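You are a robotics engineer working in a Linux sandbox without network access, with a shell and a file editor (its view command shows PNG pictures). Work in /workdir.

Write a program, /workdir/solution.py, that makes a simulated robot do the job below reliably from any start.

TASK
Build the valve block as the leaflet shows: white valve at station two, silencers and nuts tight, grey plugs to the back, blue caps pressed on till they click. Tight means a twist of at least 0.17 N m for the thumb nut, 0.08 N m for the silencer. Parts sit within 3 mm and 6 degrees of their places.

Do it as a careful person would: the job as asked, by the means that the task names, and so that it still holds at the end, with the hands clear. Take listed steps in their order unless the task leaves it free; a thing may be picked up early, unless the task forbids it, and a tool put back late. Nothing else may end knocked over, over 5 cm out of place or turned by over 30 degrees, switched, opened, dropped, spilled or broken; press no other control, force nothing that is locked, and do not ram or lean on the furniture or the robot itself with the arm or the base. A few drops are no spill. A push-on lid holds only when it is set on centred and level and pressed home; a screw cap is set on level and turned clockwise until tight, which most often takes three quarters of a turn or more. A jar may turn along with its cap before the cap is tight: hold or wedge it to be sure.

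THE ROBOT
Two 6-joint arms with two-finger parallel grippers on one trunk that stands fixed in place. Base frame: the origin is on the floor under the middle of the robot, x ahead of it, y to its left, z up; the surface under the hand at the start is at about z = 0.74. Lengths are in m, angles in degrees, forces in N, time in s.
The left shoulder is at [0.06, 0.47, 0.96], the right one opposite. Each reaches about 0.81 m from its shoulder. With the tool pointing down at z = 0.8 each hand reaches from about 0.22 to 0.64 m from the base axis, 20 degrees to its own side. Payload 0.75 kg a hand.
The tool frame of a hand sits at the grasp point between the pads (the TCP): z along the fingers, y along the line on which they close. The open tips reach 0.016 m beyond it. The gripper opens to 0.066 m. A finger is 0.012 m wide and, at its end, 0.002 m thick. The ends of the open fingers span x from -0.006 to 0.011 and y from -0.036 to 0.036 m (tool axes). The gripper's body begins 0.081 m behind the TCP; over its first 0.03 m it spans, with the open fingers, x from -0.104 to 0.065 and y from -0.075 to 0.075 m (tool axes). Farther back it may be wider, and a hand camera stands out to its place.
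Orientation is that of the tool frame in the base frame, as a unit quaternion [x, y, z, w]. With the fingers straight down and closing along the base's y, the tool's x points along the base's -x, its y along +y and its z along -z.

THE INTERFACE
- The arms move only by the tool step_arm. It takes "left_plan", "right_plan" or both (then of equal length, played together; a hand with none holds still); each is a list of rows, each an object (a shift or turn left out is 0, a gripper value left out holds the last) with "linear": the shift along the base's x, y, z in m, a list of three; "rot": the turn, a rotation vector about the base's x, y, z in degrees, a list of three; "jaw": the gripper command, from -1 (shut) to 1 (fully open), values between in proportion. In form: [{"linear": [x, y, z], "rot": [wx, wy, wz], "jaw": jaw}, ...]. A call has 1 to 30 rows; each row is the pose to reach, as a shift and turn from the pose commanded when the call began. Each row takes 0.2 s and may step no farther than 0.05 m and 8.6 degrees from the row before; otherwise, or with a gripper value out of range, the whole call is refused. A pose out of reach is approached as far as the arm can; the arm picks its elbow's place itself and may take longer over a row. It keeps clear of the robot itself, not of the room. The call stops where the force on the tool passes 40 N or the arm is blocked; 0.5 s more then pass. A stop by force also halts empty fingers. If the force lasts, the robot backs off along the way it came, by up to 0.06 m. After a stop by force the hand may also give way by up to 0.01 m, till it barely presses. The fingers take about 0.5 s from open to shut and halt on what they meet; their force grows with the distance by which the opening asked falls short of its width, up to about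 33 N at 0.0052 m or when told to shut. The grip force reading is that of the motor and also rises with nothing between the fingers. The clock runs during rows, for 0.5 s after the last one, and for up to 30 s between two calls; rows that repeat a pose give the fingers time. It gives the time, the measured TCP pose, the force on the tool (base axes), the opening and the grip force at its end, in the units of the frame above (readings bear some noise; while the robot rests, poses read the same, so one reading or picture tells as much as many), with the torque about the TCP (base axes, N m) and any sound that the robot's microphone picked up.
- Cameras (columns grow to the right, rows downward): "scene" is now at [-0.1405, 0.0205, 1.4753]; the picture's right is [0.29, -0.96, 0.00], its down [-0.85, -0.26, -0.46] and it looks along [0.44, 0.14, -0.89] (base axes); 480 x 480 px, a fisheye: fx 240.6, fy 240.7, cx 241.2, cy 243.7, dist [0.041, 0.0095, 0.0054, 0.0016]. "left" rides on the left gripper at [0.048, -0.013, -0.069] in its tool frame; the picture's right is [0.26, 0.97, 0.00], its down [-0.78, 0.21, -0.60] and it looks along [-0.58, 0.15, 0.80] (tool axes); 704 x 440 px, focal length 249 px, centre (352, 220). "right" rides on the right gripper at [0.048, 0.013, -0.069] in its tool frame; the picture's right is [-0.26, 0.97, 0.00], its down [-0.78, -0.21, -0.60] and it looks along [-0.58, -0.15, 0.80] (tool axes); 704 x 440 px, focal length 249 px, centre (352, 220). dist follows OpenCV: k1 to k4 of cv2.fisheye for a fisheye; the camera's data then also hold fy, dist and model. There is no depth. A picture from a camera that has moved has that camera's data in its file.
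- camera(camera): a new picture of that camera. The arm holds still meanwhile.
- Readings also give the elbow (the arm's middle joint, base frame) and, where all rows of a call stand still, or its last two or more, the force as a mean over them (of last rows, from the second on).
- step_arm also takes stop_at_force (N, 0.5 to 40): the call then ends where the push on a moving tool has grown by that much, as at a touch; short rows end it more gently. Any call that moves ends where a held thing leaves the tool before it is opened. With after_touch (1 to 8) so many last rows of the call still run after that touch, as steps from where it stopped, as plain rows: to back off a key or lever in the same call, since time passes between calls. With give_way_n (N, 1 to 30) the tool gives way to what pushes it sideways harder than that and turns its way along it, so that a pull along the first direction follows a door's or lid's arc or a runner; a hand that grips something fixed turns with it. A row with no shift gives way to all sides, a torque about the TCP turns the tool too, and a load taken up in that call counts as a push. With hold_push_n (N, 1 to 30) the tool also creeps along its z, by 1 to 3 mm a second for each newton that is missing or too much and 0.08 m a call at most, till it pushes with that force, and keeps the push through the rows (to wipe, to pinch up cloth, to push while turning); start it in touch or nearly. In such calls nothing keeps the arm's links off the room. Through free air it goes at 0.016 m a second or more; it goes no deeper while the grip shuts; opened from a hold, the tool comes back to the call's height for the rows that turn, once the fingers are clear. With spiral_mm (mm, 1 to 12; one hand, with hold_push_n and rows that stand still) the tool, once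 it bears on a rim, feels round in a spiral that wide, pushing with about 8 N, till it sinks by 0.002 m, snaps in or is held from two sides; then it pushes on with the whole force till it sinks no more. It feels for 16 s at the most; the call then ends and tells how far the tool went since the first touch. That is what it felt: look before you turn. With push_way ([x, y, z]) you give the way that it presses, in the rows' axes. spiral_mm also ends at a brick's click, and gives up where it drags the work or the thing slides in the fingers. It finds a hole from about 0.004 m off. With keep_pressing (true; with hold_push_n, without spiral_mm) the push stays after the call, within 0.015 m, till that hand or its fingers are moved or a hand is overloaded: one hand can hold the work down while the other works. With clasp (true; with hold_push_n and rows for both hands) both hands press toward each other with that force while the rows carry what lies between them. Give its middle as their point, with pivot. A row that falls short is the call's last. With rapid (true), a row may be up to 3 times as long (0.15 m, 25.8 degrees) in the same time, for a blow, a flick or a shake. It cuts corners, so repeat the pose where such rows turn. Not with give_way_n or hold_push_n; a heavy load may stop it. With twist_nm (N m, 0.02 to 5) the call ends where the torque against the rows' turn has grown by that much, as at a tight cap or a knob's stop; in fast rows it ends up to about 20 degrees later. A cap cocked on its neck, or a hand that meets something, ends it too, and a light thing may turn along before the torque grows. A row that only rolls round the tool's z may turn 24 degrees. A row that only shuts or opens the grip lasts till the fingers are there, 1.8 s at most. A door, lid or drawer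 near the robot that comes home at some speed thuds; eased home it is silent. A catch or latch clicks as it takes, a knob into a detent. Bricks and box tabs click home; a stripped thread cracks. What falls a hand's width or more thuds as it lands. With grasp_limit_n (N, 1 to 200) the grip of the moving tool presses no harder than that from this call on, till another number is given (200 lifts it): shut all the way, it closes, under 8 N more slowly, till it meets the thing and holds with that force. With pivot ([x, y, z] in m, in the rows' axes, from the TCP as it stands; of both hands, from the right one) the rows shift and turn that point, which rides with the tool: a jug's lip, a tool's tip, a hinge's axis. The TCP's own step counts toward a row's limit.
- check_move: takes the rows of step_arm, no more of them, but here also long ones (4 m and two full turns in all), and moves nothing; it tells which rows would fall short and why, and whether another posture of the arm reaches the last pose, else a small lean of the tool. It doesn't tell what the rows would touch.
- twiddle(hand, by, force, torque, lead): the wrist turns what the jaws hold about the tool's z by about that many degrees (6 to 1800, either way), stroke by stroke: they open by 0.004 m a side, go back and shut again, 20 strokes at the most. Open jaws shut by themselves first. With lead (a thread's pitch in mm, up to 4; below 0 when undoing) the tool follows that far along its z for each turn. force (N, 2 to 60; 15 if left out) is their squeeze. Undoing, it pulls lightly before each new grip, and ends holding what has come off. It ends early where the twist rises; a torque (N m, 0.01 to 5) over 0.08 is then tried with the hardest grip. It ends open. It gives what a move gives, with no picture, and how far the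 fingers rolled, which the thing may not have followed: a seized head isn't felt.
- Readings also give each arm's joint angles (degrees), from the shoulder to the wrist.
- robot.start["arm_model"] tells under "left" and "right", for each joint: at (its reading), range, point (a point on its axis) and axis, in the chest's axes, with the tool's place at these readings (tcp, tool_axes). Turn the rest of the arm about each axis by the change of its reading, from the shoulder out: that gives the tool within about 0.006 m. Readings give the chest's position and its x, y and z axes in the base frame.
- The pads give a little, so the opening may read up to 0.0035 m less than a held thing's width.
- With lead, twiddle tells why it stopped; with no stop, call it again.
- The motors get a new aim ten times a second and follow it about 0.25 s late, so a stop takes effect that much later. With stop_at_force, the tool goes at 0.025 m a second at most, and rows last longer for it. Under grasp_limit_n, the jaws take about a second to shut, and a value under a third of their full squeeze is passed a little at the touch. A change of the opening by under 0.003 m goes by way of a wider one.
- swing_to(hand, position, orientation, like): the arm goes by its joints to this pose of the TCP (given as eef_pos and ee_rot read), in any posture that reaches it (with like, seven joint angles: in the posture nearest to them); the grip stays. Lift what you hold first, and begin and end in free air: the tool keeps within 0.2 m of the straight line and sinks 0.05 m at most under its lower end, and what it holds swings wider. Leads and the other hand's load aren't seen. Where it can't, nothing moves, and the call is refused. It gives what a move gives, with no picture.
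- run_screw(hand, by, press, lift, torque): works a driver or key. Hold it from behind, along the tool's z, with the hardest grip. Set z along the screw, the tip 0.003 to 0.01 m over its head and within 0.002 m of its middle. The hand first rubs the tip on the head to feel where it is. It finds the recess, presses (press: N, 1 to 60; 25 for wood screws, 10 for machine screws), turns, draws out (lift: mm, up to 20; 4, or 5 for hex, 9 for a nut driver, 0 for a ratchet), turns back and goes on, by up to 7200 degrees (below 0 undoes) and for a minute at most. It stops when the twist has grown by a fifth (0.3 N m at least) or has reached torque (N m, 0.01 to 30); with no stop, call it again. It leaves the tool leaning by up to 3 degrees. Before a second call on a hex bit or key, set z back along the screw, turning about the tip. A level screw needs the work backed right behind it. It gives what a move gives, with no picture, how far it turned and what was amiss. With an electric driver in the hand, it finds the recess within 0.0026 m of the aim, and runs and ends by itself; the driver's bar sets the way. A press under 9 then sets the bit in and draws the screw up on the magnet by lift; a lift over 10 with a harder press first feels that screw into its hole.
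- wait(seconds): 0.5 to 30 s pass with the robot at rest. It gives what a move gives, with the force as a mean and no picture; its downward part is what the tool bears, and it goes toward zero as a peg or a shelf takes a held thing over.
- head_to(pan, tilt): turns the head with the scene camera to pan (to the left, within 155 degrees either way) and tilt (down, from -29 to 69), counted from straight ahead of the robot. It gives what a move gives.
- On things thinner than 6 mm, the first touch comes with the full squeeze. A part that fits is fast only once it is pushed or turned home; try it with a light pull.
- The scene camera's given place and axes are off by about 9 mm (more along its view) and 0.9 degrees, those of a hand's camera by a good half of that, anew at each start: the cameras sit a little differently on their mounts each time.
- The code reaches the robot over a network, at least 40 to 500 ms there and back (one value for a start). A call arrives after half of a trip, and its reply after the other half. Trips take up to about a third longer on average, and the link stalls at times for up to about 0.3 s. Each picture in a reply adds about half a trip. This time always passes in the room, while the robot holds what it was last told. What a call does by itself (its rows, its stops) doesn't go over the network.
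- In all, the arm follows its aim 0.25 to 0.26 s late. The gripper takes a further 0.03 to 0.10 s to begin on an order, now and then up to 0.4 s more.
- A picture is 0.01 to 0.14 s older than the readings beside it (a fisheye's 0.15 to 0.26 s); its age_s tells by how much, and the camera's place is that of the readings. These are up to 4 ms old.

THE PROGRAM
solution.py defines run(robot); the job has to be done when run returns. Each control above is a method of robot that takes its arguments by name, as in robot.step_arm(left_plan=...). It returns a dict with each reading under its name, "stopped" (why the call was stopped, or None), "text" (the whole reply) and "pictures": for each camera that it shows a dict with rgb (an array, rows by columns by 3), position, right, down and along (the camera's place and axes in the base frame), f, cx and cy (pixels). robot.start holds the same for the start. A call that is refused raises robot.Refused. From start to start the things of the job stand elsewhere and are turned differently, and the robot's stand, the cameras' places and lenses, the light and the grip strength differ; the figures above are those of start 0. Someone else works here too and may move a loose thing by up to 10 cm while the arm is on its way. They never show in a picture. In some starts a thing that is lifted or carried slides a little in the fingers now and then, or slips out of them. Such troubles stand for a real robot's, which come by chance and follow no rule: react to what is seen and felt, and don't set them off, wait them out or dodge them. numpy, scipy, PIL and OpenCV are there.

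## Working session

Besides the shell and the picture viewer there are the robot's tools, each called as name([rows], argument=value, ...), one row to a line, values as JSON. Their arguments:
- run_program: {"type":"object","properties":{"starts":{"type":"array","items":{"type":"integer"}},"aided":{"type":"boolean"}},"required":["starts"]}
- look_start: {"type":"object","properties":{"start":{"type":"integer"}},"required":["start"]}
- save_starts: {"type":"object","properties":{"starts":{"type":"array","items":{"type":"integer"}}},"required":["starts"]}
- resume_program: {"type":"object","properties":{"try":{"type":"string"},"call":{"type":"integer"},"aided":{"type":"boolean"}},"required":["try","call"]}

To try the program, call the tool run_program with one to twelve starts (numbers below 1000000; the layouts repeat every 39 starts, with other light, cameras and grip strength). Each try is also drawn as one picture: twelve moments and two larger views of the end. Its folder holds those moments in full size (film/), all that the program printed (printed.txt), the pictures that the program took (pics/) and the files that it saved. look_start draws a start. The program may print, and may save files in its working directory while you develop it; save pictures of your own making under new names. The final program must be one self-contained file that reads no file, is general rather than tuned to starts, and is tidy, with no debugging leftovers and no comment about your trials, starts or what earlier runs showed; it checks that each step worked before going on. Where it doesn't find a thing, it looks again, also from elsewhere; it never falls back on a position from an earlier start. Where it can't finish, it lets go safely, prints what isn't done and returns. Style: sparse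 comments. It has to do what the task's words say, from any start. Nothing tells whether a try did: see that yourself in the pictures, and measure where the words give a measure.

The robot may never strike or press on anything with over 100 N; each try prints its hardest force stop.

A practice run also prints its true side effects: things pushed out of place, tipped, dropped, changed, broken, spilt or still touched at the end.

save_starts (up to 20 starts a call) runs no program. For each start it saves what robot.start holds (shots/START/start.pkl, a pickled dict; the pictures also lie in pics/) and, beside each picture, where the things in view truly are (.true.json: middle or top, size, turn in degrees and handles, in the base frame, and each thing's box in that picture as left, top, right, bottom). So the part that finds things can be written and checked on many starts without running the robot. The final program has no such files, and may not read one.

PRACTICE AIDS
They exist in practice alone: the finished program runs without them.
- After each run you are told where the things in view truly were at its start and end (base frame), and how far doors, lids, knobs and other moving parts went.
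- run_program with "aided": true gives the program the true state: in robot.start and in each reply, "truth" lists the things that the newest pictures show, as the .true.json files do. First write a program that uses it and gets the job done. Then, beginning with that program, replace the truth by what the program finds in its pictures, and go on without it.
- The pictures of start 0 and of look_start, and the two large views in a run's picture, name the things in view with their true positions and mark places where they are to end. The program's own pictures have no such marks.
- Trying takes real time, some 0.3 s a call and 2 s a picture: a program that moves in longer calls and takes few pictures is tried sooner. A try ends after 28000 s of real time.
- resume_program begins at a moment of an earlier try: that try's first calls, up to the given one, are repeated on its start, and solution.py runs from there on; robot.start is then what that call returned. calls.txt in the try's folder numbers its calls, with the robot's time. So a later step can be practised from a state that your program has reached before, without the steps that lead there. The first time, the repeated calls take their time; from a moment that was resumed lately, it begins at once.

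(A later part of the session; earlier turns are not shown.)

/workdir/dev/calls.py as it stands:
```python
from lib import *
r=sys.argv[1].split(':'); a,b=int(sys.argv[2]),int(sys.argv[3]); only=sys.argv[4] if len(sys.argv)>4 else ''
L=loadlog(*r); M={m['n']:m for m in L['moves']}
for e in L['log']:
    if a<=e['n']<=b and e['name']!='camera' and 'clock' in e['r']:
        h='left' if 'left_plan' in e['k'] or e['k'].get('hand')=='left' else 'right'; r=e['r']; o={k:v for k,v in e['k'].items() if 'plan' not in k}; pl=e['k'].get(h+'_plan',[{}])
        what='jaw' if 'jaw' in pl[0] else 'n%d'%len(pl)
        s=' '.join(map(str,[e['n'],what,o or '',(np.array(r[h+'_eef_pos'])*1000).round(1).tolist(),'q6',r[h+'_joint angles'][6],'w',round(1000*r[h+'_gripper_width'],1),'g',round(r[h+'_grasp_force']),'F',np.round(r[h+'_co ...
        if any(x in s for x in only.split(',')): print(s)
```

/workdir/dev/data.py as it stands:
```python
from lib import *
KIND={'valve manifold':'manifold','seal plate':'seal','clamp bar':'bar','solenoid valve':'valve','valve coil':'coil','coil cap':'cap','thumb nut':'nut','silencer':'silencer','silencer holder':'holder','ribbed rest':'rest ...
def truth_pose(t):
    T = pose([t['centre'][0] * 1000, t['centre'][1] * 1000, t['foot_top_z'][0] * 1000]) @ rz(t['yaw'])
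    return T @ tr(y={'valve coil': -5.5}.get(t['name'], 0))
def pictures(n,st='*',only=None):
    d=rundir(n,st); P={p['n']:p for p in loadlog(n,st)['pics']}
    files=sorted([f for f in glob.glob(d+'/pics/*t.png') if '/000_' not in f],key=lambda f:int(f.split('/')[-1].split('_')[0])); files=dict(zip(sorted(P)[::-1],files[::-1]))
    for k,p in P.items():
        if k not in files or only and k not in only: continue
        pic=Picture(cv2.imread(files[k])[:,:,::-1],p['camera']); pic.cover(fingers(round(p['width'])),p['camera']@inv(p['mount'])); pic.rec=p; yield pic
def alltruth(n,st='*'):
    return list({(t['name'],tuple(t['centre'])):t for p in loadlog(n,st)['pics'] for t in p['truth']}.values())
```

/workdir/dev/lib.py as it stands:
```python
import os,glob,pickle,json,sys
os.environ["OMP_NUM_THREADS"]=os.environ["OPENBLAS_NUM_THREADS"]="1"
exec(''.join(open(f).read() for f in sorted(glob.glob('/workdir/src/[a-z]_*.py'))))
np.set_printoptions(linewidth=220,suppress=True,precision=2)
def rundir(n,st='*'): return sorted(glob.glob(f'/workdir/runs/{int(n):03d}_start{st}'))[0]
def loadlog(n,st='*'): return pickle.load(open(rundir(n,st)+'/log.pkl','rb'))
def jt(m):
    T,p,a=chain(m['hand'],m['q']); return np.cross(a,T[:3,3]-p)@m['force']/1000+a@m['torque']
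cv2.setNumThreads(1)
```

```bash
cd /workdir/src && cat f_find.py h_plan.py
```

```text
# ---------------------------------------------------------------- finding things

SCORE = operator.attrgetter("score")
RANDOM = np.random.default_rng(0)
LYING = spread(3, 3, 2, 0.5, 0.5, 8)
# The rest is also sought under the seal and the bar on the rest, at these heights.
ALONGSIDE = {("rest", "seal"): 0, ("bar", "rest"): 15}


def scene_pixels(data, points):
    P = apply(inv(camera_pose(data)), points)
    r = np.hypot(P[..., :1], P[..., 1:2]) + 1e-9
    t = np.arctan2(r, P[..., 2:])
    bent = t * np.polyval([*data["dist"][::-1], 1], t * t)
    return P[..., :2] * bent / r * [data["f"], data["fy"]] + [data["cx"], data["cy"]]


def find_in_scene(data):
    """The rough poses of the manifold and the leaflet, each with a score."""
    image = tones(data["rgb"], scene_pixels(data, lattice(range(300, 700, 15), range(-400, 400, 15), [TABLE])))
    mat = np.float32((abs(image[..., 0]) < 0.17) & (abs(image[..., 2]) < 0.6))
    pale = np.float32(image[..., 0] < -0.17) * np.clip((image[..., 2] + 0.6) / 0.4, 0, 1)

    def best_place(*patches):
        places = lattice(range(300, 1000, 20), range(-300, 301, 25), range(-130, -49, 8))
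        for _ in range(3):
            scores = np.zeros(len(places))
            for yaw in np.unique(places[:, 2]):
                chosen = places[:, 2] == yaw
                for points, shows in patches:
                    P = apply(tr(z=TABLE) @ rz(yaw), points) + places[chosen, None] * [1, 1, 0]
                    scores[chosen] += sample(shows, scene_pixels(data, P)).mean((1, 2)) / len(patches)
            best = places[np.argsort(-scores)[:1 if len(places) > 5000 else 12]].mean(0)
            places = best + lattice(range(-16, 17, 4), range(-20, 21, 4), range(-5, 6))
        return tr(*best[:2], TABLE) @ rz(best[2]), scores.max()

    along = np.linspace(-1, 1, 15)
    block = np.vstack([lattice(150 * along, [-44], [5]), lattice(143 * along, [-20, 0, 24], [DECK])])
    around = np.vstack([lattice(150 * along, [-62, 78], [0]), lattice([-172, 172], 45 * along, [0])])
    sheet = np.vstack([lattice(202 * along, [0.36 * z - 96], [z]) for z in (8, 20, 120, 250)])
    before = np.vstack([lattice(200 * along, [-108], [0]), lattice([-224, 224], 30 * along - 70, [0])])
    return best_place((block, pale), (around, mat)), best_place((sheet, pale * (image[..., 2] > 0.2)), (before, mat))


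def place_leaflet(pictures, T):
    """Moves the leaflet till the mat shows just outside its foot and its sides, and not inside them."""
    options = np.array([T @ tr(x, y) @ rz(a) for x, y, a in lattice(range(-28, 29, 4), range(-27, 28, 3), range(-5, 6))])

    def mat(out):
        sides = [(side * (210 + out), 0.36 * z - 97, z) for side in (-1, 1) for z in range(5, 100, 10)]
        P = apply(options, np.vstack([lattice(range(-200, 201, 20), [-97 - out], [0]), sides]))
        return sum(sample(picture.showing("mat"), picture.pixels(P)).mean((1, 2)) for picture in pictures)

    return options[np.argmax(mat(3) - mat(-3) + mat(8) - mat(-8))]


def blobs(picture, colour, known):
    """The middle and the size of each patch of that colour on the table."""
    mat = cv2.morphologyEx(picture.showing("mat"), cv2.MORPH_OPEN, np.ones((11, 11), np.uint8))
    if not mat.any():
        return []
    patches = picture.showing(colour) & cv2.fillConvexPoly(mat, cv2.convexHull(cv2.findNonZero(mat)), 255)
    for thing in known:
        patches &= ~picture.silhouette(thing.shape, thing.T, 1)
    _, _, stats, centres = cv2.connectedComponentsWithStats(cv2.morphologyEx(patches, cv2.MORPH_OPEN, np.ones((3, 3), np.uint8)))
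    return zip(centres[1:], stats[1:, cv2.CC_STAT_AREA])


def rated(picture, kind, fit, others, trust=0):
    """A sighting, scored by its edges, its colours and how it stands out from its surroundings."""
    shape = SHAPES[kind]
    ring = picture.silhouette(shape, fit.T, 5) & ~picture.silhouette(shape, fit.T, 2)
    for other in others:
        if norm(other.middle() - fit.T[:3, 3]) < other.shape.radius + shape.radius:
            ring &= ~picture.silhouette(other.shape, other.T)
    alike = np.count_nonzero(ring & picture.showing(KINDS[kind].colour)) / (1 + np.count_nonzero(ring))
    score = fit.quality * max(trust, picture.likeness(shape, fit.T, others) * (1 - 0.7 * alike))
    score *= min(1, 1.25 - norm((fit.T - picture.camera)[:3, 3]) / 1200)
    # A nut or cap that lies upside down shows all the edges of an upright one, and more.
    tilt = tilt_of(fit.T)
    return Thing(kind, fit.T, score * (1 if tilt < 45 else 1.15 if tilt > 135 and kind in ("nut", "cap") else 0.88))


def doubt(shape, T, cov):
    """A covariance about the shape's middle and the base's axes, in the shape's frame."""
    return about(inv(T) @ pose(apply(T, shape.middle)), cov)


def best_match(picture, kind, starts, cov, others, radii=(4, 3, 2, 2), trust=0):
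    """The best sighting that comes of fitting from each of the starts."""
    shape = SHAPES[kind]
    fits = [picture.fit(shape, T, doubt(shape, T, cov), radii, others) for T in starts]
    return max((rated(picture, kind, fit, others, trust) for fit in fits), key=SCORE, default=Thing(kind, np.eye(4)))


def sightings(picture, kind, known):
    """Things of that kind in the picture, however they lie."""
    shape, eye = SHAPES[kind], picture.camera[:3, 3]
    for thing in known:
        if (kind, thing.kind) in ALONGSIDE and norm(thing.middle() - eye) < 400:
            T = tr(*thing.T[:2, 3], TABLE + ALONGSIDE[kind, thing.kind]) @ rz(yaw_of(thing.T))
            starts = [picture.search(shape, T @ tr(y=y), 12, 2, (-3, 0, 3), known, 1) for y in range(-48, 49, 24)]
            yield best_match(picture, kind, sum(starts, []), LYING, known)
    for centre, area in blobs(picture, KINDS[kind].colour, known):
        ray = picture.camera[:3, :3] @ np.r_[(centre - CENTRE) / FOCAL, 1]
        best = Thing(kind, np.eye(4))
        for rest, level in itertools.product(KINDS[kind].rests, KINDS[kind].levels):
            depth = (TABLE + level + apply(rest, shape.middle)[2] - eye[2]) / ray[2]
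            T = tr(*(eye + depth * ray)[:2], TABLE + level) @ rest
            if (best.score < 0.75 or rest[2, 2] < -0.9) and 0 < depth * norm(ray) < 480 and 0.2 < area / (1 + picture.silhouette(shape, T).sum() / 255) < 2.5:
                span, yaws = 3 + shape.radius / 4, headings(kind, rest, min(18, 500 / shape.radius))
                starts = picture.search(shape, T, span, max(span / 6, depth / 120), yaws, known, 4)
                best = max(best, best_match(picture, kind, starts, LYING, known), key=SCORE)
        if best.score > 0:
            yield best


class Hunt:
    """Seeks a fallen part in several pictures at once; it may lie in any way and on anything."""

    def __init__(self, pictures, kind, known):
        self.pictures, self.kind, self.known, self.shape = pictures, kind, known, SHAPES[kind]
        self.edges, self.skin = thinned(self.shape.edges, 110), thinned(self.shape.skin, 50)
        self.views = [(picture, self.depth_map(picture), self.unexplained(picture)) for picture in pictures]

    def unexplained(self, picture):
        """The picture's grain, weakened along the edges of the known things."""
        expected = np.zeros_like(picture.grain)
        for thing in self.known:
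            _, pixels, alongs, _ = picture.rays(thing.T, picture.outline(thing.shape, thing.T))
            for uv, (x, y) in zip(np.clip(pixels, -99, 999), alongs):
                ends = (np.rint(uv + side * np.array([x, y])).astype(int).tolist() for side in (-2, 2))
                cv2.line(expected, *ends, (y * y - x * x, -2 * x * y), 3)
        return picture.grain - 0.8 * expected * np.maximum(0, dot(picture.grain, expected))[..., None]

    def depth_map(self, picture):
        """How far the known things are from the camera, at every third pixel."""
        v, u = np.mgrid[:FRAME[1]:3, :FRAME[0]:3]
        far = 600 * np.c_[(np.c_[u.ravel(), v.ravel()] - CENTRE) / FOCAL, np.ones(u.size)]
        cameras = [inv(thing.T) @ picture.camera for thing in self.known]
        ways = [thing.shape.free_way(T[:3, 3], apply(T, far)) for thing, T in zip(self.known, cameras)]
        return np.float32(600 * np.min(ways, axis=0)).reshape(u.shape)

    def tallies(self, picture, depths, grains, poses):
        """For the edges and the skin at each pose: how much matches, is in sight and faces the camera."""
        def seen(rows):
            P, *vectors = (np.float32(rows[:, k:k + 3]) @ turns for k in range(0, rows.shape[1] - 2, 3))
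            P += shifts
            uv = project(P)
            return P, uv, picture.free(uv) & (P[..., 2] < sample(depths, uv / 3)[..., 0] - 1.5), vectors

        poses = np.float32(inv(picture.camera) @ poses)
        turns, shifts = poses[:, :3, :3].swapaxes(1, 2), poses[:, None, :3, 3]
        P, uv, clear, (tangent, one, other) = seen(self.edges)
        weight = self.edges[:, 13] * (np.minimum(dot(P, one), dot(P, other)) < 0)
        x, y = np.moveaxis(tangent[..., :2] * P[..., 2:] - P[..., :2] * tangent[..., 2:], 2, 0)
        grain = sample(grains, uv)
        match = np.maximum(0, grain[..., 0] * (y * y - x * x) - grain[..., 1] * 2 * x * y) / (x * x + y * y + 1e-6)
        found = [dot(weight, match * clear), dot(weight, clear), weight.sum(1)]
        P, uv, clear, (normal,) = seen(self.skin)
        weight = self.skin[:, 6] * np.maximum(0, -dot(P, normal) / np.maximum(P[..., 2], 50))
        match = sum(sample(picture.colours[int(c)], uv)[..., 0] * (self.skin[:, 7] == c) / 100 for c in set(self.skin[:, 7]))
        return np.array(found + [dot(weight, match * clear), dot(weight, clear), weight.sum(1)])

    def scores(self, poses):
        lots = np.array_split(poses, 1 + len(poses) // 500)
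        t = sum(np.hstack([self.tallies(*view, lot) for lot in lots]) for view in self.views) + 1e-6
        return (0.1 + t[0] / (t[1] + 0.2 * t[2])) * (0.05 + (t[3] / (t[4] + 0.3 * t[5])) ** 2)

    def shaken(self, poses, shift, turn):
        changes = np.tile(np.eye(4), (len(poses), 1, 1))
        changes[:, :3, :3] = Rotation.from_rotvec(turn * RANDOM.normal(size=(len(poses), 3)), degrees=True).as_matrix()
        changes[:, :3, 3] = shift * RANDOM.normal(size=(len(poses), 3))
        return poses @ pose(self.shape.middle) @ changes @ pose(-self.shape.middle)

    def guesses(self, point, seats):
        """Lets the part come down in many ways, round the point and on the seats, and improves on the likeliest."""
        relief, lots = Relief(self.known), [[seat @ tr(z=z) @ rz(yaw) for seat in seats for z in (0, 4, 8) for yaw in range(0, 360, 15)]]
        rests = np.array([pose(point) @ rz(yaw) @ rest for yaw in range(360) for rest in KINDS[self.kind].rests])
        for scatter, turn in 3 * list(itertools.product((20, 35, 60), (0, 0, 8, 20, 35))):
            poses = self.shaken(RANDOM.choice(rests, 800), 0, turn)
            poses[:, :2, 3] += scatter * RANDOM.normal(size=(len(poses), 2))
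            poses[:, 2, 3] -= relief.over(apply(poses, self.edges[:, :3]), 0)
            lots.append(poses)
        poses = np.vstack(lots)
        scores = self.scores(poses)
        for count, step in zip(np.geomspace(400, 40, 12).astype(int), np.geomspace(4, 1, 12)):
            parents = poses[np.argsort(-scores)[:count]]
            steps = np.tile(np.linspace(0, step, 24), count)[:, None]
            poses = self.shaken(np.repeat(parents, 24, 0), steps, steps * 90 / self.shape.radius)
            scores = self.scores(poses)
            best = 24 * np.arange(count) + scores.reshape(count, 24).argmax(1)
            poses, scores = poses[best], scores[best]
        unlike = []
        for T in poses[np.argsort(-scores)]:
            near = [other for other in unlike if norm(apply(T - other, self.shape.middle)) < 10]
            if len(near) < 5 and all(abs(apply(T - other, self.shape.points)).max() > 4 for other in near):
                unlike.append(T)
        return unlike[:14] + [lots[0][self.scores(np.array(lots[0])).argmax()]]

    def sighting(self, T, cov):
        """Fits the part in all the pictures together."""
        for radius in (5, 4, 3, 2):
            prior, floor = (doubt(self.shape, T, c) for c in (cov, spread(1, 1, 1, 0, 0, 0)))
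            fits = [picture.fit(self.shape, T, prior, (radius, 2), self.known) for picture in self.pictures]
            weights = [np.linalg.solve(np.eye(6) + fit.information @ floor, fit.information) + 0.01 * np.eye(6) for fit in fits]
            x = np.linalg.solve(sum(weights), sum(w @ twist_of(inv(T) @ fit.T) for w, fit in zip(weights, fits)))
            T = T @ pose(x[:3], x[3:])
        scores = [best_match(picture, self.kind, [T], spread(*[0.5] * 6), self.known, (2, 2)).score for picture in self.pictures]
        return Thing(self.kind, T, np.average(scores, weights=[fit.seen ** 2 + 1 for fit in fits]))

    def sightings(self, point, seats):
        level = [thing.T for picture in self.pictures for thing in sightings(picture, self.kind, self.known) if thing.score > 0.25]
        for T in self.guesses(point, seats):
            thing = self.sighting(T, spread(3, 3, 3, 6, 6, 6))
            thing.score *= 0.9
            yield thing
            rest = min(KINDS[self.kind].rests, key=lambda rest: tilt_of(thing.T @ inv(rest)))
            if tilt_of(thing.T @ inv(rest)) < 20:
                flat = rz(yaw_of(thing.T @ inv(rest))) @ rest
                level.append(pose(thing.middle() - apply(flat, self.shape.middle)) @ flat)
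        yield from (self.sighting(T, spread(3, 3, 2, 0.1, 0.1, 6)) for T in level)


def gap(corners, point):
    """How far a point is outside the corners' hull, seen from above."""
    return -cv2.pointPolygonTest(cv2.convexHull(np.float32(corners[:, :2])), tuple(map(float, point[:2])), True)


# ---------------------------------------------------------------- planning

Grip = collections.namedtuple("Grip", "T width cost")
Move = collections.namedtuple("Move", "thing arm grip place seat")
HANDLING = 14.0
TRUNK = lattice((60, 165), (-890, 890), [885])


@functools.lru_cache(None)
def hand_points(width):
    """Points on the fingers, and sparser ones on the camera and the gripper's body."""
    tips = [(x, side * (width / 2 + y), 16 - d) for side in (-1, 1) for d in range(0, 57, 4)
            for x in np.linspace(-1.7 - 0.364 * d, 8 + 0.21 * d, 4 + d // 8) for y in np.linspace(0.1 * d, 2.4 + 0.433 * d, 2 + d // 20)]
    body = [(x, side * (width / 2 + y), -50) for side in (-1, 1) for x in range(-30, 27, 8) for y in (6, 13, 20, 28)]
    body += list(itertools.product((40, 50, 60), range(-25, 26, 10), [-60]))
    body += list(itertools.product(range(-30, 31, 10), range(-75, 76, 10), [-81]))
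    body += list(itertools.product(range(-104, -30, 10), range(-25, 26, 10), [-81]))
    body += list(itertools.product([-104], (-25, 25), [-125])) + list(itertools.product((-40, 40), (-40, 40), (-150, -200)))
    return np.array(tips), np.array(body, float)


def over_table(T, width, depth=0):
    """The tool's pose, raised if its fingers would be more than depth under the table's top."""
    return tr(z=max(0, TABLE - depth - apply(T, hand_points(round(width))[0])[:, 2].min())) @ T


class Relief:
    """A height map of what stands on the table, widened by several margins."""
    CELL, CORNER, MARGINS = 2.0, np.array([60.0, -900.0]), (2, 4, 6, 10, 14)

    def __init__(self, things, solids=()):
        heights = np.full((900, 520), TABLE, np.float32)
        solids = [TRUNK, *solids, *(apply(thing.T, corners) for thing in things for corners in thing.shape.corners)]
        for P in sorted(solids, key=lambda P: P[:, 2].max()):
            cells = (16 * (P[:, :2] - self.CORNER) / self.CELL).astype(np.int32)
            cv2.fillConvexPoly(heights, cv2.convexHull(cells), P[:, 2].max(), shift=4)
        self.maps = [cv2.dilate(heights, cv2.getStructuringElement(cv2.MORPH_ELLIPSE, (m + 1, m + 1))) for m in self.MARGINS]

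    def cells(self, points):
        cells = np.clip((points[..., :2] - self.CORNER) / self.CELL + 0.5, 0, (519, 899)).astype(int)
        return cells[..., 1], cells[..., 0]

    def over(self, points, level):
        """How far the lowest of the points is over the relief."""
        return (points[..., 2] - self.maps[level][self.cells(points)]).min(-1)

    def room(self, points):
        """How far each point is from the nearest thing, seen from above."""
        return self.CELL * cv2.distanceTransform(np.uint8(self.maps[0] == TABLE), cv2.DIST_L2, 5)[self.cells(points)]

    def crowding(self, tools, width):
        """For each tool pose, a cost that grows as the hand's room shrinks."""
        tips, body = (apply(tools, P) for P in hand_points(round(width)))
        costs = np.full(len(tools), np.inf)
        for level, cost in ((2, 0), (1, 3), (0, 12)):
            left = np.flatnonzero(costs > cost)
            costs[left[(self.over(tips[left], level) > -2.5) & (self.over(body[left], level + 2) > 3 + 4 * level)]] = cost
        return costs


def block_before(kind, manifold):
    """The solids of the parts that are mounted before the last one of that kind."""
    last = max(n for n, step in enumerate(STEPS) if step[0] == kind)
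    return [apply(manifold @ seat, corners) for earlier, seat in STEPS[:last] for corners in SHAPES[earlier].corners]


def viewpoint(arm, relief, target, distance, turn=0, lean=0):
    """A tool pose, as near to the asked one as the arm allows, whose camera shows the target."""
    toward = target - SHOULDER[arm.hand]
    yaw = np.degrees(np.arctan2(toward[1], toward[0]))
    options = lattice(turn * np.array([1, 0.7, 0.4, 0]), range(0, 55, 6), distance + np.array([0, 30, 60, 100, 150]))
    tools = np.array([rz(yaw + a) @ DOWN @ ry(-b) for a, b, _ in options])
    tools[:, :3, 3] = [target - apply(T @ arm.mount, d * unit([0, -0.3, 1])) for T, d in zip(tools, options[:, 2])]
    costs = arm.strain(tools) + relief.crowding(tr(z=-30) @ tools, OPEN) + norm((options - [turn, lean, distance]) / [8, 5, 15], axis=1)
    return tools[costs.argmin()] if costs.min() < np.inf else None


def pinches(frame, yaws, width, cost, pad=PAD):
    return [Grip(frame @ rz(yaw) @ DOWN @ ry(lean) @ tr(*-pad), width, cost) for yaw in yaws for lean in np.arange(-180, 180, 7.5)]


def pinch_yaws(kind):
    return range(0, 360, 180 if KINDS[kind].period else 30)


@functools.lru_cache(None)
def grips_for(kind):
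    pad = PAD * [kind not in TWISTS, 1, 1]
    return [grip for frame, width, cost in PINCHES[kind] for grip in pinches(frame, pinch_yaws(kind), width, cost, pad)]


def rough_grips(kind):
    """Grips that will do for fetching a part, though not for fitting it."""
    if kind == "seal":
        return [grip for x, roll in lattice(range(-45, 46, 15), range(-35, 36, 7))
                for grip in pinches(tr(x) @ rx(roll) @ tr(z=1 - abs(roll) / 2.1), (0, 180), round(56 - roll ** 2 / 160), 20 + abs(x) / 3)]
    shifts = [tr(x) for x in (-40, -20, 20, 40)] if kind == "bar" else [tr(z=4)]
    skews = [rx(a) for a in (-8, 8)] + [rz(a) for a in (-24, -12, 12, 24) if KINDS[kind].period]
    grips = [grip for frame, width, _ in PINCHES[kind] for change in shifts + skews
             for grip in pinches(frame @ change, pinch_yaws(kind), width + abs(round(yaw_of(change) / 8)), 10 + norm(twist_of(change)) / 2)]
    return grips + (pinches(tr(0, STEM_Y, 50), range(0, 360, 20), 9, 0) if "valve" in kind else [])


def grip_costs(arms, grips, T, relief=None, play=0, lean=58):
    """For each arm and grip, the cost of holding a part at T and of opening the jaws by play there."""
    tools, widths, costs = (np.array(column) for column in zip(*grips))
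    tools = T @ tools
    leans, rolls = np.degrees(np.arccos(np.clip(-tools[:, 2, 2], -1, 1))), abs(tools[:, 2, 1])
    costs = costs + (leans / 10) ** 2 + 100 * np.maximum(0, rolls - 0.15)
    table = np.full((len(arms), len(grips)), np.inf)
    for width in np.unique(widths):
        k = np.flatnonzero((widths == width) & (leans < lean) & (rolls < 0.65))
        table[:, k] = [np.maximum(arm.strain(tools[k]), arm.strain(tr(z=40) @ tools[k])) for arm in arms]
        k = k[np.isfinite(table[:, k]).any(0)]
        table[:, k] += costs[k] + (relief.crowding(tools[k], min(OPEN, width + play)) if relief else 0)
    return table


def seat_costs(arms, kind, manifold, seat, relief=None):
    """The poses in which a part fills its seat, and the costs of the grips in each."""
    seats = [seat @ rz(a) for a in range(0, 360, KINDS[kind].period or 30)]
    return seats, np.array([grip_costs(arms, grips_for(kind), tr(z=3) @ manifold @ T, relief, 6, 1 if kind in TWISTS else 40) for T in seats])
```

```bash
cd /workdir/dev && cat show.py ovl.py off.py; python calls.py 048:148 1077 1088 | cut -c1-150
```

```text
from lib import *
# show.py run[:start] cols scale n n n [crop=x0,y0,x1,y1] [plain]
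r=sys.argv[1].split(':'); d=rundir(*r); cols=int(sys.argv[2]); sc=float(sys.argv[3]); crop=[0,0,704,440]; ns=[]; plain=False
for a in sys.argv[4:]:
    if a.startswith('crop='): crop=[int(x) for x in a[5:].split(',')]
    elif a=='plain': plain=True
    else: ns.append(int(a))
P={p['n']:p for p in loadlog(*r)['pics']}; ims=[]
files=sorted([f for f in glob.glob(d+'/pics/*t.png') if '/000_' not in f],key=lambda f:int(f.split('/')[-1].split('_')[0])); files=dict(zip(sorted(P)[::-1],files[::-1]))
for n in ns:
    n=min(P,key=lambda k:abs(k-n+.1)); p=P[n]; im=cv2.resize(cv2.imread(files[n]),None,fx=sc,fy=sc,interpolation=cv2.INTER_CUBIC if sc>=1 else cv2.INTER_AREA); best={}
    for k,T0,T,q,seen in p['fits']:
        key=[b for b in best if b[0]==k and norm(best[b][0][:3,3]-T[:3,3])<(150 if k=='manifold' else 25)]; key=key[0] if key else (k,len(best))
        if key not in best or q>best[key][1]: best[key]=(T,q)
    for (k,_),(T,q) in ([] if plain else best.items()):
        E=SHAPES[k].outline(inv(T)[:3,3]); X=apply(T,E[:,:3])
        for u in project(X[X[:,2]>5]):
            if abs(u).max()<2000: cv2.circle(im,tuple(np.round(((u+.5)*sc-.5)*16).astype(int)),8,(0,255,0) if k=='manifold' else (0,255,255) if k=='seal' else (0,0,255),-1,cv2.LINE_AA,4)
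    c=(np.array(crop)*sc).astype(int); im=im[c[1]:c[3],c[0]:c[2]].copy(); cv2.putText(im,str(n),(2,14),0,.5,(0,255,255),1); ims.append(im)
ims+=[ims[0]*0]*(-len(ims)%cols)
cv2.imwrite('/tmp/a.png',np.vstack([np.hstack(ims[i:i+cols]) for i in range(0,len(ims),cols)]))
from off import *
r=sys.argv[1].split(':'); ims=[]; sc=float(sys.argv[2]); x0,y0,x1,y1=eval(sys.argv[3])
for p in pictures(r[0],r[1],[int(a) for a in sys.argv[4:]]):
    known=[Thing(k,T) for k,T,m,h in p.rec['things']]; im=cv2.resize(p.rgb[:,:,::-1],None,fx=sc,fy=sc,interpolation=cv2.INTER_CUBIC)
    for t in known:
        if t.kind=='leaflet': continue
        E=p.outline(t.shape,t.T,[o for o in known if o is not t])
        for u in (p.pixels(apply(t.T,E[:,:3])) if len(E) else []): cv2.circle(im,tuple(np.clip((u+.5)*sc-.5,-9999,9999).round().astype(int).tolist()),0,(0,255,0) if t.kind=='manifold' else (0,0,255),2)
    ims.append(im[int(y0*sc):int(y1*sc),int(x0*sc):int(x1*sc)])
ims+=[ims[0]*0]*(len(ims)%2)
cv2.imwrite('/tmp/a.png',np.vstack([np.hstack(ims[i:i+2]) for i in range(0,len(ims),2)]))
from data import *
def thaw(o, memo):
    if id(o) in memo: return memo[id(o)]
    if isinstance(o, tuple):
        if o[0] == '@': return None if o[1]=='REC' else eval(o[1])
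        x = [thaw(x, memo) for x in o[2]]; return tuple(x) if o[1] == 'tuple' else globals()[o[1]](*x)
    if isinstance(o, list): return [thaw(x, memo) for x in o]
    if isinstance(o, dict):
        if '@class' not in o: return {k: thaw(x, memo) for k, x in o.items()}
        c = globals()[o['@class']]; r = memo[id(o)] = c.__new__(c); r.__dict__.update({k: thaw(x, memo) for k, x in o.items() if k != '@class'}); return r
    return o
def load(run,st,n=None):
    f=sorted(glob.glob(rundir(run,st)+'/ck/%s.pkl'%(n or '*')),key=lambda f:int(f.split('/')[-1][:-4]))[0]; return thaw(pickle.load(open(f,'rb')),{})
def P6(T): return np.r_[T[:3, 3], yaw_of(T), tilt_of(T)].round(1)
Thing.handled=0; Arm.sides=RUN_IN
1077 n14  [453.5 -148.8 829.9] q6 -14.7 w 65.5 g 0 F [2 2 4] Tz 0.0 
1078 jaw  [453.4 -148.9 829.5] q6 -14.7 w 65.5 g 0 F [2 1 3] Tz 0.01 
1080 jaw  [453.1 -148.5 828.7] q6 -14.7 w 35.5 g 0 F [0 1 4] Tz 0.0 
1081 n6  [449.2 -155.0 775.8] q6 -9.9 w 35.5 g 0 F [2 1 4] Tz -0.05 
1082 n2  [450.1 -154.9 769.5] q6 -9.5 w 35.5 g 0 F [1 0 4] Tz 0.0 
1083 n2  [449.9 -154.9 766.9] q6 -9.4 w 35.5 g 0 F [2 0 4] Tz -0.01 
1084 n2  [449.2 -155.3 765.1] q6 -8.9 w 35.5 g 0 F [-3 -3 4] Tz 0.02 
1086 jaw  [449.4 -155.3 764.8] q6 -8.9 w 22.6 g 33 F [4 2 7] Tz 0.0 
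1087 n5  [450.6 -154.5 805.1] q6 -8.9 w 0.0 g 26 F [2 2 -5] Tz -0.01 
1088 jaw  [450.6 -154.3 805.5] q6 -8.9 w 8.2 g 0 F [-1 -1 -1] Tz -0.01 
```

```bash
cd /workdir/dev && python show.py 048:148 3 1.6 1079 1085 1124 1127 1140 1198 crop=220,100,500,340
```

```text
(no output)
```

View /tmp/a.png

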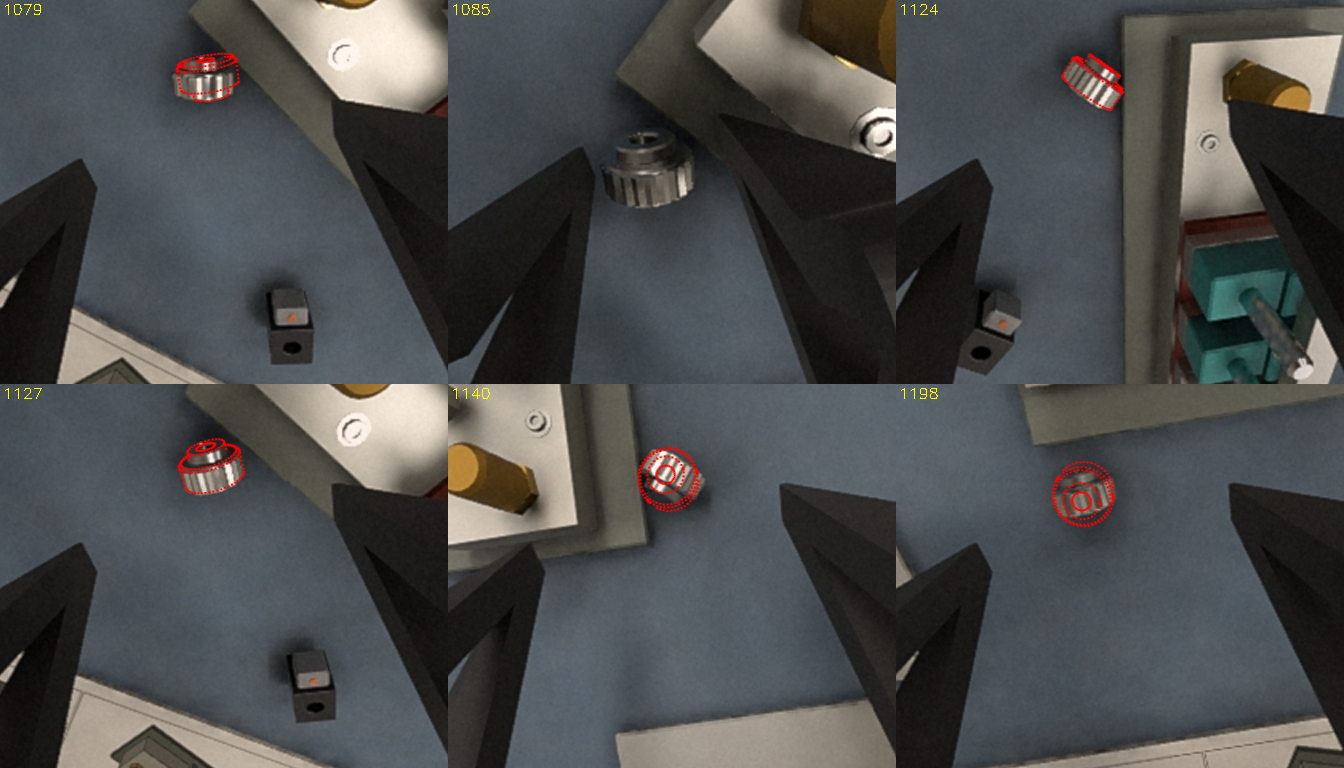

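```bash
cd /workdir/src && cat e_vision.py; sed -n 1,140p b_shape.py
```

```text
# ---------------------------------------------------------------- hand cameras

FOCAL, CENTRE, FRAME = 249.0, np.array([351.5, 219.5]), np.array([704, 440])
EDGE_NOISE = 1.8
Fit = collections.namedtuple("Fit", "T quality seen information")


def camera_pose(data):
    u, _, v = np.linalg.svd(np.array([data["right"], data["down"], data["along"]]).T)
    T = pose(np.array(data["position"]) * 1000)
    T[:3, :3] = u @ v
    return T


def project(P):
    return FOCAL * P[..., :2] / np.maximum(P[..., 2:], 1) + CENTRE


def sample(image, uv):
    flat = np.clip(uv, -9e3, 9e3).reshape(len(uv), -1, 2).astype(np.float32)
    return cv2.remap(image, flat, None, cv2.INTER_LINEAR, borderMode=cv2.BORDER_REPLICATE).reshape(*uv.shape[:-1], -1)


def tones(rgb, on_table):
    """Each pixel's blueness, greenness and brightness on a log scale, counted from the mat's."""
    r, g, b = np.log(cv2.GaussianBlur(rgb.astype(np.float32), (0, 0), 0.8) + 6).transpose(2, 0, 1)
    image = np.dstack([b - r, g - (r + b) / 2, (r + g + b) / 3])
    seen = sample(image, on_table)
    seen = seen[(seen[:, 0] > 0.05) & (seen[:, 0] < 0.8) & (abs(seen[:, 1]) < 0.15) & (seen[:, 2] > 4)]
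    if len(seen) < 20:
        return image - np.float32([0.38, 0, 4.7])
    return image - np.median(seen[seen[:, 0] > np.percentile(seen[:, 0], 85) - 0.12], axis=0)


@functools.lru_cache(None)
def fingers(width):
    s = Shape()
    for side in (-1, 1):
        def inner(x, z):
            return np.array([x, side * (width / 2 + 0.102 * (16 - z)), z])

        def outer(x, z):
            return np.array([x, side * (width / 2 + 2.42 + 0.433 * (16 - z)), z])

        face = np.array([0.0, -side, 0.0])
        s.line(inner(6.7, 16), inner(-1, 16), face, -UP, 0, 2)
        s.line(inner(-2.67, 14), inner(-22.32, -40), face, -UP).line(outer(8.09, 14), outer(15.03, -20), face, -UP)
        s.line(inner(-0.3, -7.17), inner(-17.25, -53.68), face, face, 0, 0.5)
        s.line(inner(2.53, -5.9), inner(9.67, -41.69), face, face, 0, 0.5)
        s.solid([f(x, z) for f in (inner, outer) for x, z in ((7.7, 16), (-2, 16), (19, -39), (-22, -39))])
        knuckle = ((19, -38), (24, -43), (26, -50), (24, -57), (-22, -39), (-30, -60), (21, -81), (-30, -81))
        s.solid([[x, side * (width / 2 + y), z] for y in (5.6, 28) for x, z in knuckle])
    return s


class Picture:
    """A hand camera's picture, with the camera's pose and a mask over the fingers."""

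    def __init__(self, rgb, camera, arm=None, q=None):
        self.rgb, self.camera, self.arm, self.q = rgb, camera, arm, q
        self.mask = np.full(rgb.shape[:2], 255, np.uint8)
        self.mask[4:-4, 4:-4] = 0

    def renewed(self):
        """Takes the camera's pose from what is now known of the arm."""
        self.camera = self.arm.camera(self.q)
        return self

    def pixels(self, points):
        return project(apply(inv(self.camera), points))

    def silhouette(self, shape, T, grow=0):
        mask = np.zeros_like(self.mask)
        for corners in shape.corners:
            P = apply(inv(self.camera) @ T, corners)
            if P[:, 2].max() > 5:
                cv2.fillConvexPoly(mask, cv2.convexHull(project(P).round().astype(np.int32)), 255)
        return cv2.dilate(mask, np.ones((2 * grow + 1,) * 2, np.uint8))

    def cover(self, shape, T):
        self.mask |= self.silhouette(shape, T, 3)

    def free(self, uv):
        return sample(self.mask, uv)[..., 0] == 0

    def colours(self):
        """For each colour, how well each pixel matches it, in per cent."""
        uv = lattice(range(8, FRAME[0], 16), range(8, FRAME[1], 16))
        channels = cv2.split(tones(self.rgb, uv[self.free(uv)]))
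        offs = ([np.maximum(low - c, c - high) / soft for c, low, high, soft in zip(channels, ends[::2], ends[1::2], (0.06, 0.04, 0.2))]
                for ends in COLOURS.values())
        return [np.uint8(100 * np.clip(1 - np.max(off, axis=0), 0, 1)) for off in offs]

    @property
    @functools.lru_cache(4)
    def image(self):
        return cv2.GaussianBlur(np.sqrt(self.rgb.astype(np.float32) + 8) * 16, (0, 0), 0.7)

    @property
    @functools.lru_cache(4)
    def grain(self):
        """The strength of the edge at each pixel, times the cosine and sine of twice its direction."""
        soft = cv2.GaussianBlur(self.image, (0, 0), 1.5)
        x, y = cv2.Sobel(soft, -1, 1, 0), cv2.Sobel(soft, -1, 0, 1)
        c, s = (x * x - y * y).sum(2), (2 * x * y).sum(2)
        size = np.hypot(c, s) + 1
        return np.dstack([c, s]) * (np.minimum(np.sqrt(size) / 55, 1) / size)[..., None]

    def showing(self, colour):
        return np.uint8(255 * (self.colours[list(COLOURS).index(colour)] > 90)) & ~self.mask

    def unhidden(self, rows, T, others):
        eye = self.camera[:3, 3]
        for other in others:
            points = apply(T, rows[:, :3])
            if (norm(np.cross(unit(points - eye), other.middle() - eye), axis=1) < other.shape.radius).any():
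                rows = rows[~other.shape.hides(apply(inv(other.T), eye), apply(inv(other.T), points))]
        return rows

    def outline(self, shape, T, others=(), most=9999):
        return self.unhidden(shape.outline(apply(inv(T), self.camera[:3, 3]), most), T, others)

    def likeness(self, shape, T, others=(), shifts=np.zeros(3), most=200):
        """How much of the shape has its own colours; what is out of sight counts against it."""
        whole = shape.face(apply(inv(T), self.camera[:3, 3]), most)
        skin, match, area = self.unhidden(whole, T, others), 0, 1e-6
        for colour in np.unique(skin[:, 7]).astype(int):
            rows = skin[skin[:, 7] == colour]
            uv = project(apply(inv(self.camera) @ T, rows[:, :3]) + (shifts @ self.camera[:3, :3])[..., None, :])
            free = self.free(uv)
            match, area = match + sample(self.colours[colour], uv)[..., 0] * free @ rows[:, 6], area + free @ rows[:, 6]
        return match / 50 / (area + whole[:, 6].sum())

    def rays(self, T, edges):
        """Edge points in the camera's frame, their pixels, and their directions along and across."""
        T = inv(self.camera) @ T
        P = apply(T, edges[:, :3])
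        uv = project(P)
        along = unit(project(P + 0.1 * edges[:, 3:6] @ T[:3, :3].T) - uv)
        return P, uv, along, along[:, ::-1] * [-1, 1]

    def nearest_edges(self, uv, along, across, polarity, radius):
        """The offset and the contrast of the best edge across each point."""
        s = np.arange(-radius - 2, radius + 2.01, 0.5)
        strip = s[:, None, None] * across[:, None, None] + np.array([[-1.0], [0], [1]]) * along[:, None, None]
        profile = sample(self.image, uv[:, None, None] + strip).mean(2)
        step = profile[:, 2:] - profile[:, :-2]
        size = np.where(step.sum(2) * polarity[:, None] < 0, 0, norm(step, axis=2) / 1.73)
        peak = (size[:, 1:-1] >= size[:, :-2]) & (size[:, 1:-1] > size[:, 2:])
        k = (peak * np.sqrt(size[:, 1:-1]) * np.exp(-0.5 * (s[2:-2] / (0.8 * radius)) ** 2)).argmax(1)
        i = np.arange(len(k))
        a, b, c = size[i, k], size[i, k + 1], size[i, k + 2]
        return s[k + 2] + 0.25 * (a - c) / np.minimum(a - 2 * b + c, -1e-6) * peak[i, k], b * peak[i, k]

    def fit(self, shape, T, cov, radii=(6, 4, 3, 2, 2), others=(), start=None):
        """Moves the shape till its edges lie on those of the picture; T and cov are the prior."""
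        prior, stiffness = T, np.linalg.inv(cov)
        T = T if start is None else start
        for n, radius in enumerate(radii):
            if n % 2 == 0:
                edges = self.outline(shape, T, others)
                edges = edges[self.free(self.rays(T, edges)[1])] if len(edges) else edges
            if len(edges) < 10:
                return Fit(prior, 0.0, 0.0, np.zeros((6, 6)))
            P, uv, along, across = self.rays(T, edges)
            offset, contrast = self.nearest_edges(uv, along, across, edges[:, 12], radius)
            weight = np.clip((contrast - 1.5) / 5, 0, 1) * edges[:, 13]
            g = (np.c_[across * FOCAL, -((uv - CENTRE) * across).sum(1)] / P[:, 2:]) @ (inv(self.camera) @ T)[:3, :3]
            J = np.c_[g, np.radians(np.cross(edges[:, :3], g))]
            x, pull = np.zeros(6), stiffness @ twist_of(inv(prior) @ T)
            for scale in (0.6, 0.6, 0.3, 0.3, 0.3):
                w = weight / (1 + ((offset - J @ x) / (radius * scale)) ** 2) ** 2 / EDGE_NOISE ** 2
                x = np.linalg.solve(J.T * w @ J + stiffness, J.T @ (w * offset) - pull)
            T = T @ pose(x[:3], x[3:])
        seen = edges[:, 13].sum()
        return Fit(T, (weight * (abs(offset - J @ x) < 0.8)).sum() / (seen + 3), seen, J.T * w @ J)

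    def search(self, shape, T, span, step, yaws, others=(), keep=4):
        """The poses on a level grid round T that match the picture's edges and colours best."""
        line = step * np.arange(-round(span / step), round(span / step) + 1)
        grid, found = lattice(line, line, [0]), []
        for yaw in yaws:
            turned = yawed(apply(T, shape.middle), yaw) @ T
            edges = self.outline(shape, turned, others, 50 + 1.5 * shape.radius)
            if len(edges):
                P, _, _, across = self.rays(turned, edges)
                uv = project(P + (grid @ self.camera[:3, :3])[:, None])
                (x, y), grain, free = across.T, sample(self.grain, uv), self.free(uv)
                support = np.maximum(grain[..., 0] * (x * x - y * y) + grain[..., 1] * 2 * x * y, 0)
                score = support * free @ edges[:, 13] / (free @ edges[:, 13] + 0.1 * edges[:, 13].sum())
                score *= 0.05 + self.likeness(shape, turned, others, grid, 40) ** 2
                found.append((score.max(), pose(grid[score.argmax()]) @ turned))
        return [T for _, T in sorted(found, key=lambda f: -f[0])[:keep]]


def find_mount(rgb, given, width):
    """The camera's true pose on the tool, from where the open fingers show."""
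    picture, shape = Picture(rgb, given), fingers(round(width))
    P, _, _, across = picture.rays(np.eye(4), shape.edges[shape.edges[:, 13] >= 1])
    line = np.arange(-12, 12.1, 1.5)
    grid = np.array(list(itertools.product(line, line, np.arange(-20, 20.1, 2))), np.float32)
    uv = project(P + grid[:, None])
    grey = cv2.GaussianBlur(np.minimum(picture.image.mean(2), 170), (0, 0), 2)
    score = np.minimum(abs(sample(grey, uv + 3 * across) - sample(grey, uv - 3 * across)), 25).mean((1, 2))
    start = pose(given[:3, :3] @ grid[score.argmax()])
    return tr(x=0.27) @ inv(picture.fit(shape, start, spread(5, 5, 5, 0.5, 0.5, 0.5)).T) @ given

# ---------------------------------------------------------------- shapes

# Ranges of blueness, greenness and brightness, on a log scale and counted from the mat's.
COLOURS = {"mat": (-0.06, 0.06, -0.04, 0.04, -0.6, 0.3), "teal": (0.08, 1, 0.16, 1, -1.3, 0.6),
           "blue": (0.45, 2, -0.2, 0.18, -1.4, 0.6), "red": (-2, -0.65, -1, -0.13, -1.2, 0.5),
           "brass": (-2, -0.55, 0.08, 0.5, -1.3, 0.7), "black": (-0.35, 0.1, -0.06, 0.05, -3, -0.45),
           "white": (-0.5, -0.2, -0.05, 0.05, 0.05, 1.2), "grey": (-0.5, -0.12, -0.05, 0.07, -0.7, 1),
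           "slate": (-0.28, -0.1, -0.05, 0.02, -1.2, 0.15)}


def thinned(rows, most):
    return rows[np.arange(len(rows)) * 0.618034 % 1 * len(rows) < most]


class Shape:
    """Convex solids, with points on their edges and coloured points on their faces."""

    def __init__(self, spacing=2.0):
        self.spacing = spacing
        self.hulls, self.corners, self.barrels = [], [], []
        self.edges = np.zeros((0, 14))  # point, tangent, two face normals, polarity, weight
        self.skin = np.zeros((0, 8))  # point, normal, area, colour

    def solid(self, corners):
        corners = np.asarray(corners, float)
        self.corners.append(corners)
        self.hulls.append(np.unique(ConvexHull(corners).equations.round(5), axis=0))
        self.points = np.vstack(self.corners)
        self.middle = (self.points.min(0) + self.points.max(0)) / 2
        self.radius = norm(self.points - self.middle, axis=1).max()
        return self

    def edge(self, points, tangent, one, other, polarity=0, weight=1.0):
        columns = [np.broadcast_to(c, points.shape) for c in (points, unit(tangent), one, other)]
        columns.append(np.tile([polarity, weight], (len(points), 1)))
        if weight:
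            self.edges = np.vstack([self.edges, np.hstack(columns)])
        return self

    def paint(self, points, normal, area, colour):
        if colour:
            same = np.tile([area / len(points), list(COLOURS).index(colour)], (len(points), 1))
            self.skin = np.vstack([self.skin, np.c_[points, np.broadcast_to(normal, points.shape), same]])

    def steps(self, length, least=2):
        n = max(least, round(length / self.spacing))
        return (np.arange(n)[:, None] + 0.5) / n

    def line(self, a, b, one, other, polarity=0, weight=1.0):
        a, b = np.asarray(a, float), np.asarray(b, float)
        return self.edge(a + self.steps(norm(b - a)) * (b - a), b - a, one, other, polarity, weight)

    def patch(self, corner, u, v, colour):
        grid = [corner + s * u + t * v for s in self.steps(norm(u) / 2.5, 1) for t in self.steps(norm(v) / 2.5, 1)]
        self.paint(np.array(grid), unit(np.cross(u, v)), norm(np.cross(u, v)), colour)

    def box(self, xs, ys, zs, colour, top=1.0, sides=1.0, foot=0.5):
        ring = np.array([[xs[i], ys[j], zs[0]] for i, j in ((0, 0), (1, 0), (1, 1), (0, 1))], float)
        rise = UP * (zs[1] - zs[0])
        out = unit(np.cross(np.roll(ring, -1, 0) - ring, UP))
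        for i, (a, b) in enumerate(zip(ring, np.roll(ring, -1, 0))):
            self.line(a + rise, b + rise, UP, out[i], 0, top)
            self.line(a, b, -UP, out[i], 0, foot)
            self.line(a, a + rise, out[i - 1], out[i], 0, sides)
            self.patch(a, b - a, rise, colour)
        self.patch(ring[0] + rise, ring[1] - ring[0], ring[3] - ring[0], colour)
        self.patch(ring[0], ring[3] - ring[0], ring[1] - ring[0], colour)
        return self.solid(np.vstack([ring, ring + rise]))

    def spokes(self, radius):
        a = 2 * np.pi * self.steps(2 * np.pi * radius, 12)
        return np.hstack([np.cos(a), np.sin(a), 0 * a])

    def hole(self, centre, radius, polarity=1, weight=1.0, face=UP):
        out = self.spokes(radius)
        return self.edge(centre + radius * out, np.cross(face, out), face, face, polarity, weight)

    def barrel(self, xy, radius, zs, colour, top=1.0, sides=1.0, foot=0.5):
        out = self.spokes(radius)
        low, high = (np.r_[xy, z] + radius * out for z in zs)
        self.edge(high, np.cross(UP, out), UP, out, 0, top)
        self.edge(low, np.cross(UP, out), -UP, out, 0, foot)
        if sides:
            self.barrels.append((np.array(xy, float), radius, zs[0] + self.steps(zs[1] - zs[0]) * (zs[1] - zs[0]), sides))
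        levels = self.steps((zs[1] - zs[0]) / 2.5, 1)
        for t in levels:
            self.paint((low + t * (high - low))[::2], out[::2], 6.3 * radius * (zs[1] - zs[0]) / len(levels), colour)
        for rim, face in ((high, UP), (low, -UP)):
            self.paint((rim - 0.35 * radius * out)[::2], face, 3.1 * radius ** 2, colour)
        a = np.radians(np.arange(0, 360, 30))
        return self.solid([[xy[0] + radius * np.cos(t), xy[1] + radius * np.sin(t), z] for t in a for z in zs])

    def join(self, other, T):
        """Takes in another shape, which stands upright at T."""
        def moved(rows, vectors):
            out = rows.copy()
            out[:, :3 * vectors] = (rows[:, :3 * vectors].reshape(-1, 3) @ T[:3, :3].T).reshape(len(rows), -1)
            return out + np.r_[T[:3, 3], np.zeros(rows.shape[1] - 3)]

        self.edges, self.skin = np.vstack([self.edges, moved(other.edges, 4)]), np.vstack([self.skin, moved(other.skin, 2)])
        self.barrels += [(apply(T, (*xy, 0))[:2], radius, zs + T[2, 3], weight) for xy, radius, zs, weight in other.barrels]
        for corners in other.corners:
            self.solid(apply(T, corners))
        return self

    def free_way(self, eye, points):
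        """How much of the way from the eye to each point lies before the solids."""
        way = np.ones(len(points))
        for planes in self.hulls:
            start = (planes[:, :3] @ eye + planes[:, 3] + 0.3)[:, None]
            slope = planes[:, :3] @ (points - eye).T
            t = -start / np.where(np.abs(slope) < 1e-9, 1e-9, slope)
            enters, leaves = np.where(slope < 0, t, 0).max(0), np.where(slope >= 0, t, 1).min(0)
            way = np.where(enters < np.minimum(leaves, way), enters, way)
        return way

    def hides(self, eye, points):
        return self.free_way(eye, points) < 1

    def outline(self, eye, most=9999):
        """The edge points that the eye sees, with the silhouettes of the round solids."""
        sight = unit(eye - self.edges[:, :3])
        facing = np.maximum((sight * self.edges[:, 6:9]).sum(1), (sight * self.edges[:, 9:12]).sum(1))
        rows = [self.edges[facing > 0.05]]
        for xy, radius, heights, weight in self.barrels:
            d = eye[:2] - xy
            if norm(d) > 1.2 * radius:
                for a in np.arctan2(d[1], d[0]) + np.array([-1, 1]) * np.arccos(radius / norm(d)):
                    row = np.r_[xy + radius * np.array([np.cos(a), np.sin(a)]), 0, UP, UP, UP, 0, weight]
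                    rows.append(row + heights * np.eye(14)[2])
        rows = thinned(np.vstack(rows), most)
        return rows[~self.hides(eye, rows[:, :3])]

    def face(self, eye, most):
        """The skin points that the eye sees, each with the area that it sees of it."""
        skin = thinned(self.skin, 4 * most)
        skin[:, 6] *= (unit(eye - skin[:, :3]) * skin[:, 3:6]).sum(1)
        skin = skin[skin[:, 6] > 0]
        return skin[~self.hides(eye, skin[:, :3])]
```

```bash
cd /workdir/dev && cat hunt.py data.py | cut -c1-260
```

```text
from off import *
import time
def case(run,st,a,b,kind,point=None,drop=None,show=None):
    ps=[p for p in pictures(run,st,range(a,b+1))][-4:]
    known=[Thing(k,T) for k,T,m,h in ps[0].rec['things']]
    tt=[t for p in ps for t in p.rec['truth'] if KIND.get(t['name'])==kind.split()[-1]]
    if drop is not None:
        d=min((t for t in known if t.kind==kind),key=lambda t:norm(t.middle()[:2]-drop)); known.remove(d); point=d.middle()[:2]+RANDOM.normal(size=2)*15
    if point is None:
        c=ps[0].camera; r=c[:3,:3]@[0,-.3,1]; point=(c[:3,3]+r*(740-c[2,3])/r[2])[:2]
    t0=time.time(); found=sorted(Hunt(ps,kind,known).sightings(np.r_[point,740],[known[0].T@s for k,s in STEPS if k==kind]),key=SCORE,reverse=True); f=found[0]
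    tru=min(tt,key=lambda t:norm(np.array(t['centre'])*1000-f.middle())) if tt else None
    other=max([t.score for t in found if norm(t.middle()-f.middle())>8],default=0)
    print(run,st,kind,len(ps),'%.0fs'%(time.time()-t0),'score %.2f next %.2f'%(f.score,other),f.middle().round(),P6(f.T)[3:],'|',(d.middle().round(),P6(d.T)[3:]) if drop is not None else tru and ((np.array(tru['centre'])*1000).round(),tru['yaw'],tru['tilt']),f
    ims=[]
    for p in ps:
        im=p.rgb[:,:,::-1].copy(); c=p.pixels(f.middle()); im=cv2.resize(cv2.getRectSubPix(im,(156,100),tuple(map(float,c))),None,fx=2,fy=2)
        for u in p.pixels(apply(f.T,p.outline(f.shape,f.T,known)[:,:3])): cv2.circle(im,tuple(np.clip((u-c)*2+(155.5,99.5),-999,999).round().astype(int).tolist()),0,(0,255,255))
        ims.append(im)
    return np.hstack(ims+[ims[0]*0]*(4-len(ims)))
if __name__=='__main__':
    cv2.imwrite('/tmp/a.png',np.vstack([case(*c) for c in eval(sys.argv[1])]))
from lib import *
KIND={'valve manifold':'manifold','seal plate':'seal','clamp bar':'bar','solenoid valve':'valve','valve coil':'coil','coil cap':'cap','thumb nut':'nut','silencer':'silencer','silencer holder':'holder','ribbed rest':'rest','leaflet':'leaflet'}
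def truth_pose(t):
    T = pose([t['centre'][0] * 1000, t['centre'][1] * 1000, t['foot_top_z'][0] * 1000]) @ rz(t['yaw'])
    return T @ tr(y={'valve coil': -5.5}.get(t['name'], 0))
def pictures(n,st='*',only=None):
    d=rundir(n,st); P={p['n']:p for p in loadlog(n,st)['pics']}
    files=sorted([f for f in glob.glob(d+'/pics/*t.png') if '/000_' not in f],key=lambda f:int(f.split('/')[-1].split('_')[0])); files=dict(zip(sorted(P)[::-1],files[::-1]))
    for k,p in P.items():
        if k not in files or only and k not in only: continue
        pic=Picture(cv2.imread(files[k])[:,:,::-1],p['camera']); pic.cover(fingers(round(p['width'])),p['camera']@inv(p['mount'])); pic.rec=p; yield pic
def alltruth(n,st='*'):
    return list({(t['name'],tuple(t['centre'])):t for p in loadlog(n,st)['pics'] for t in p['truth']}.values())
```

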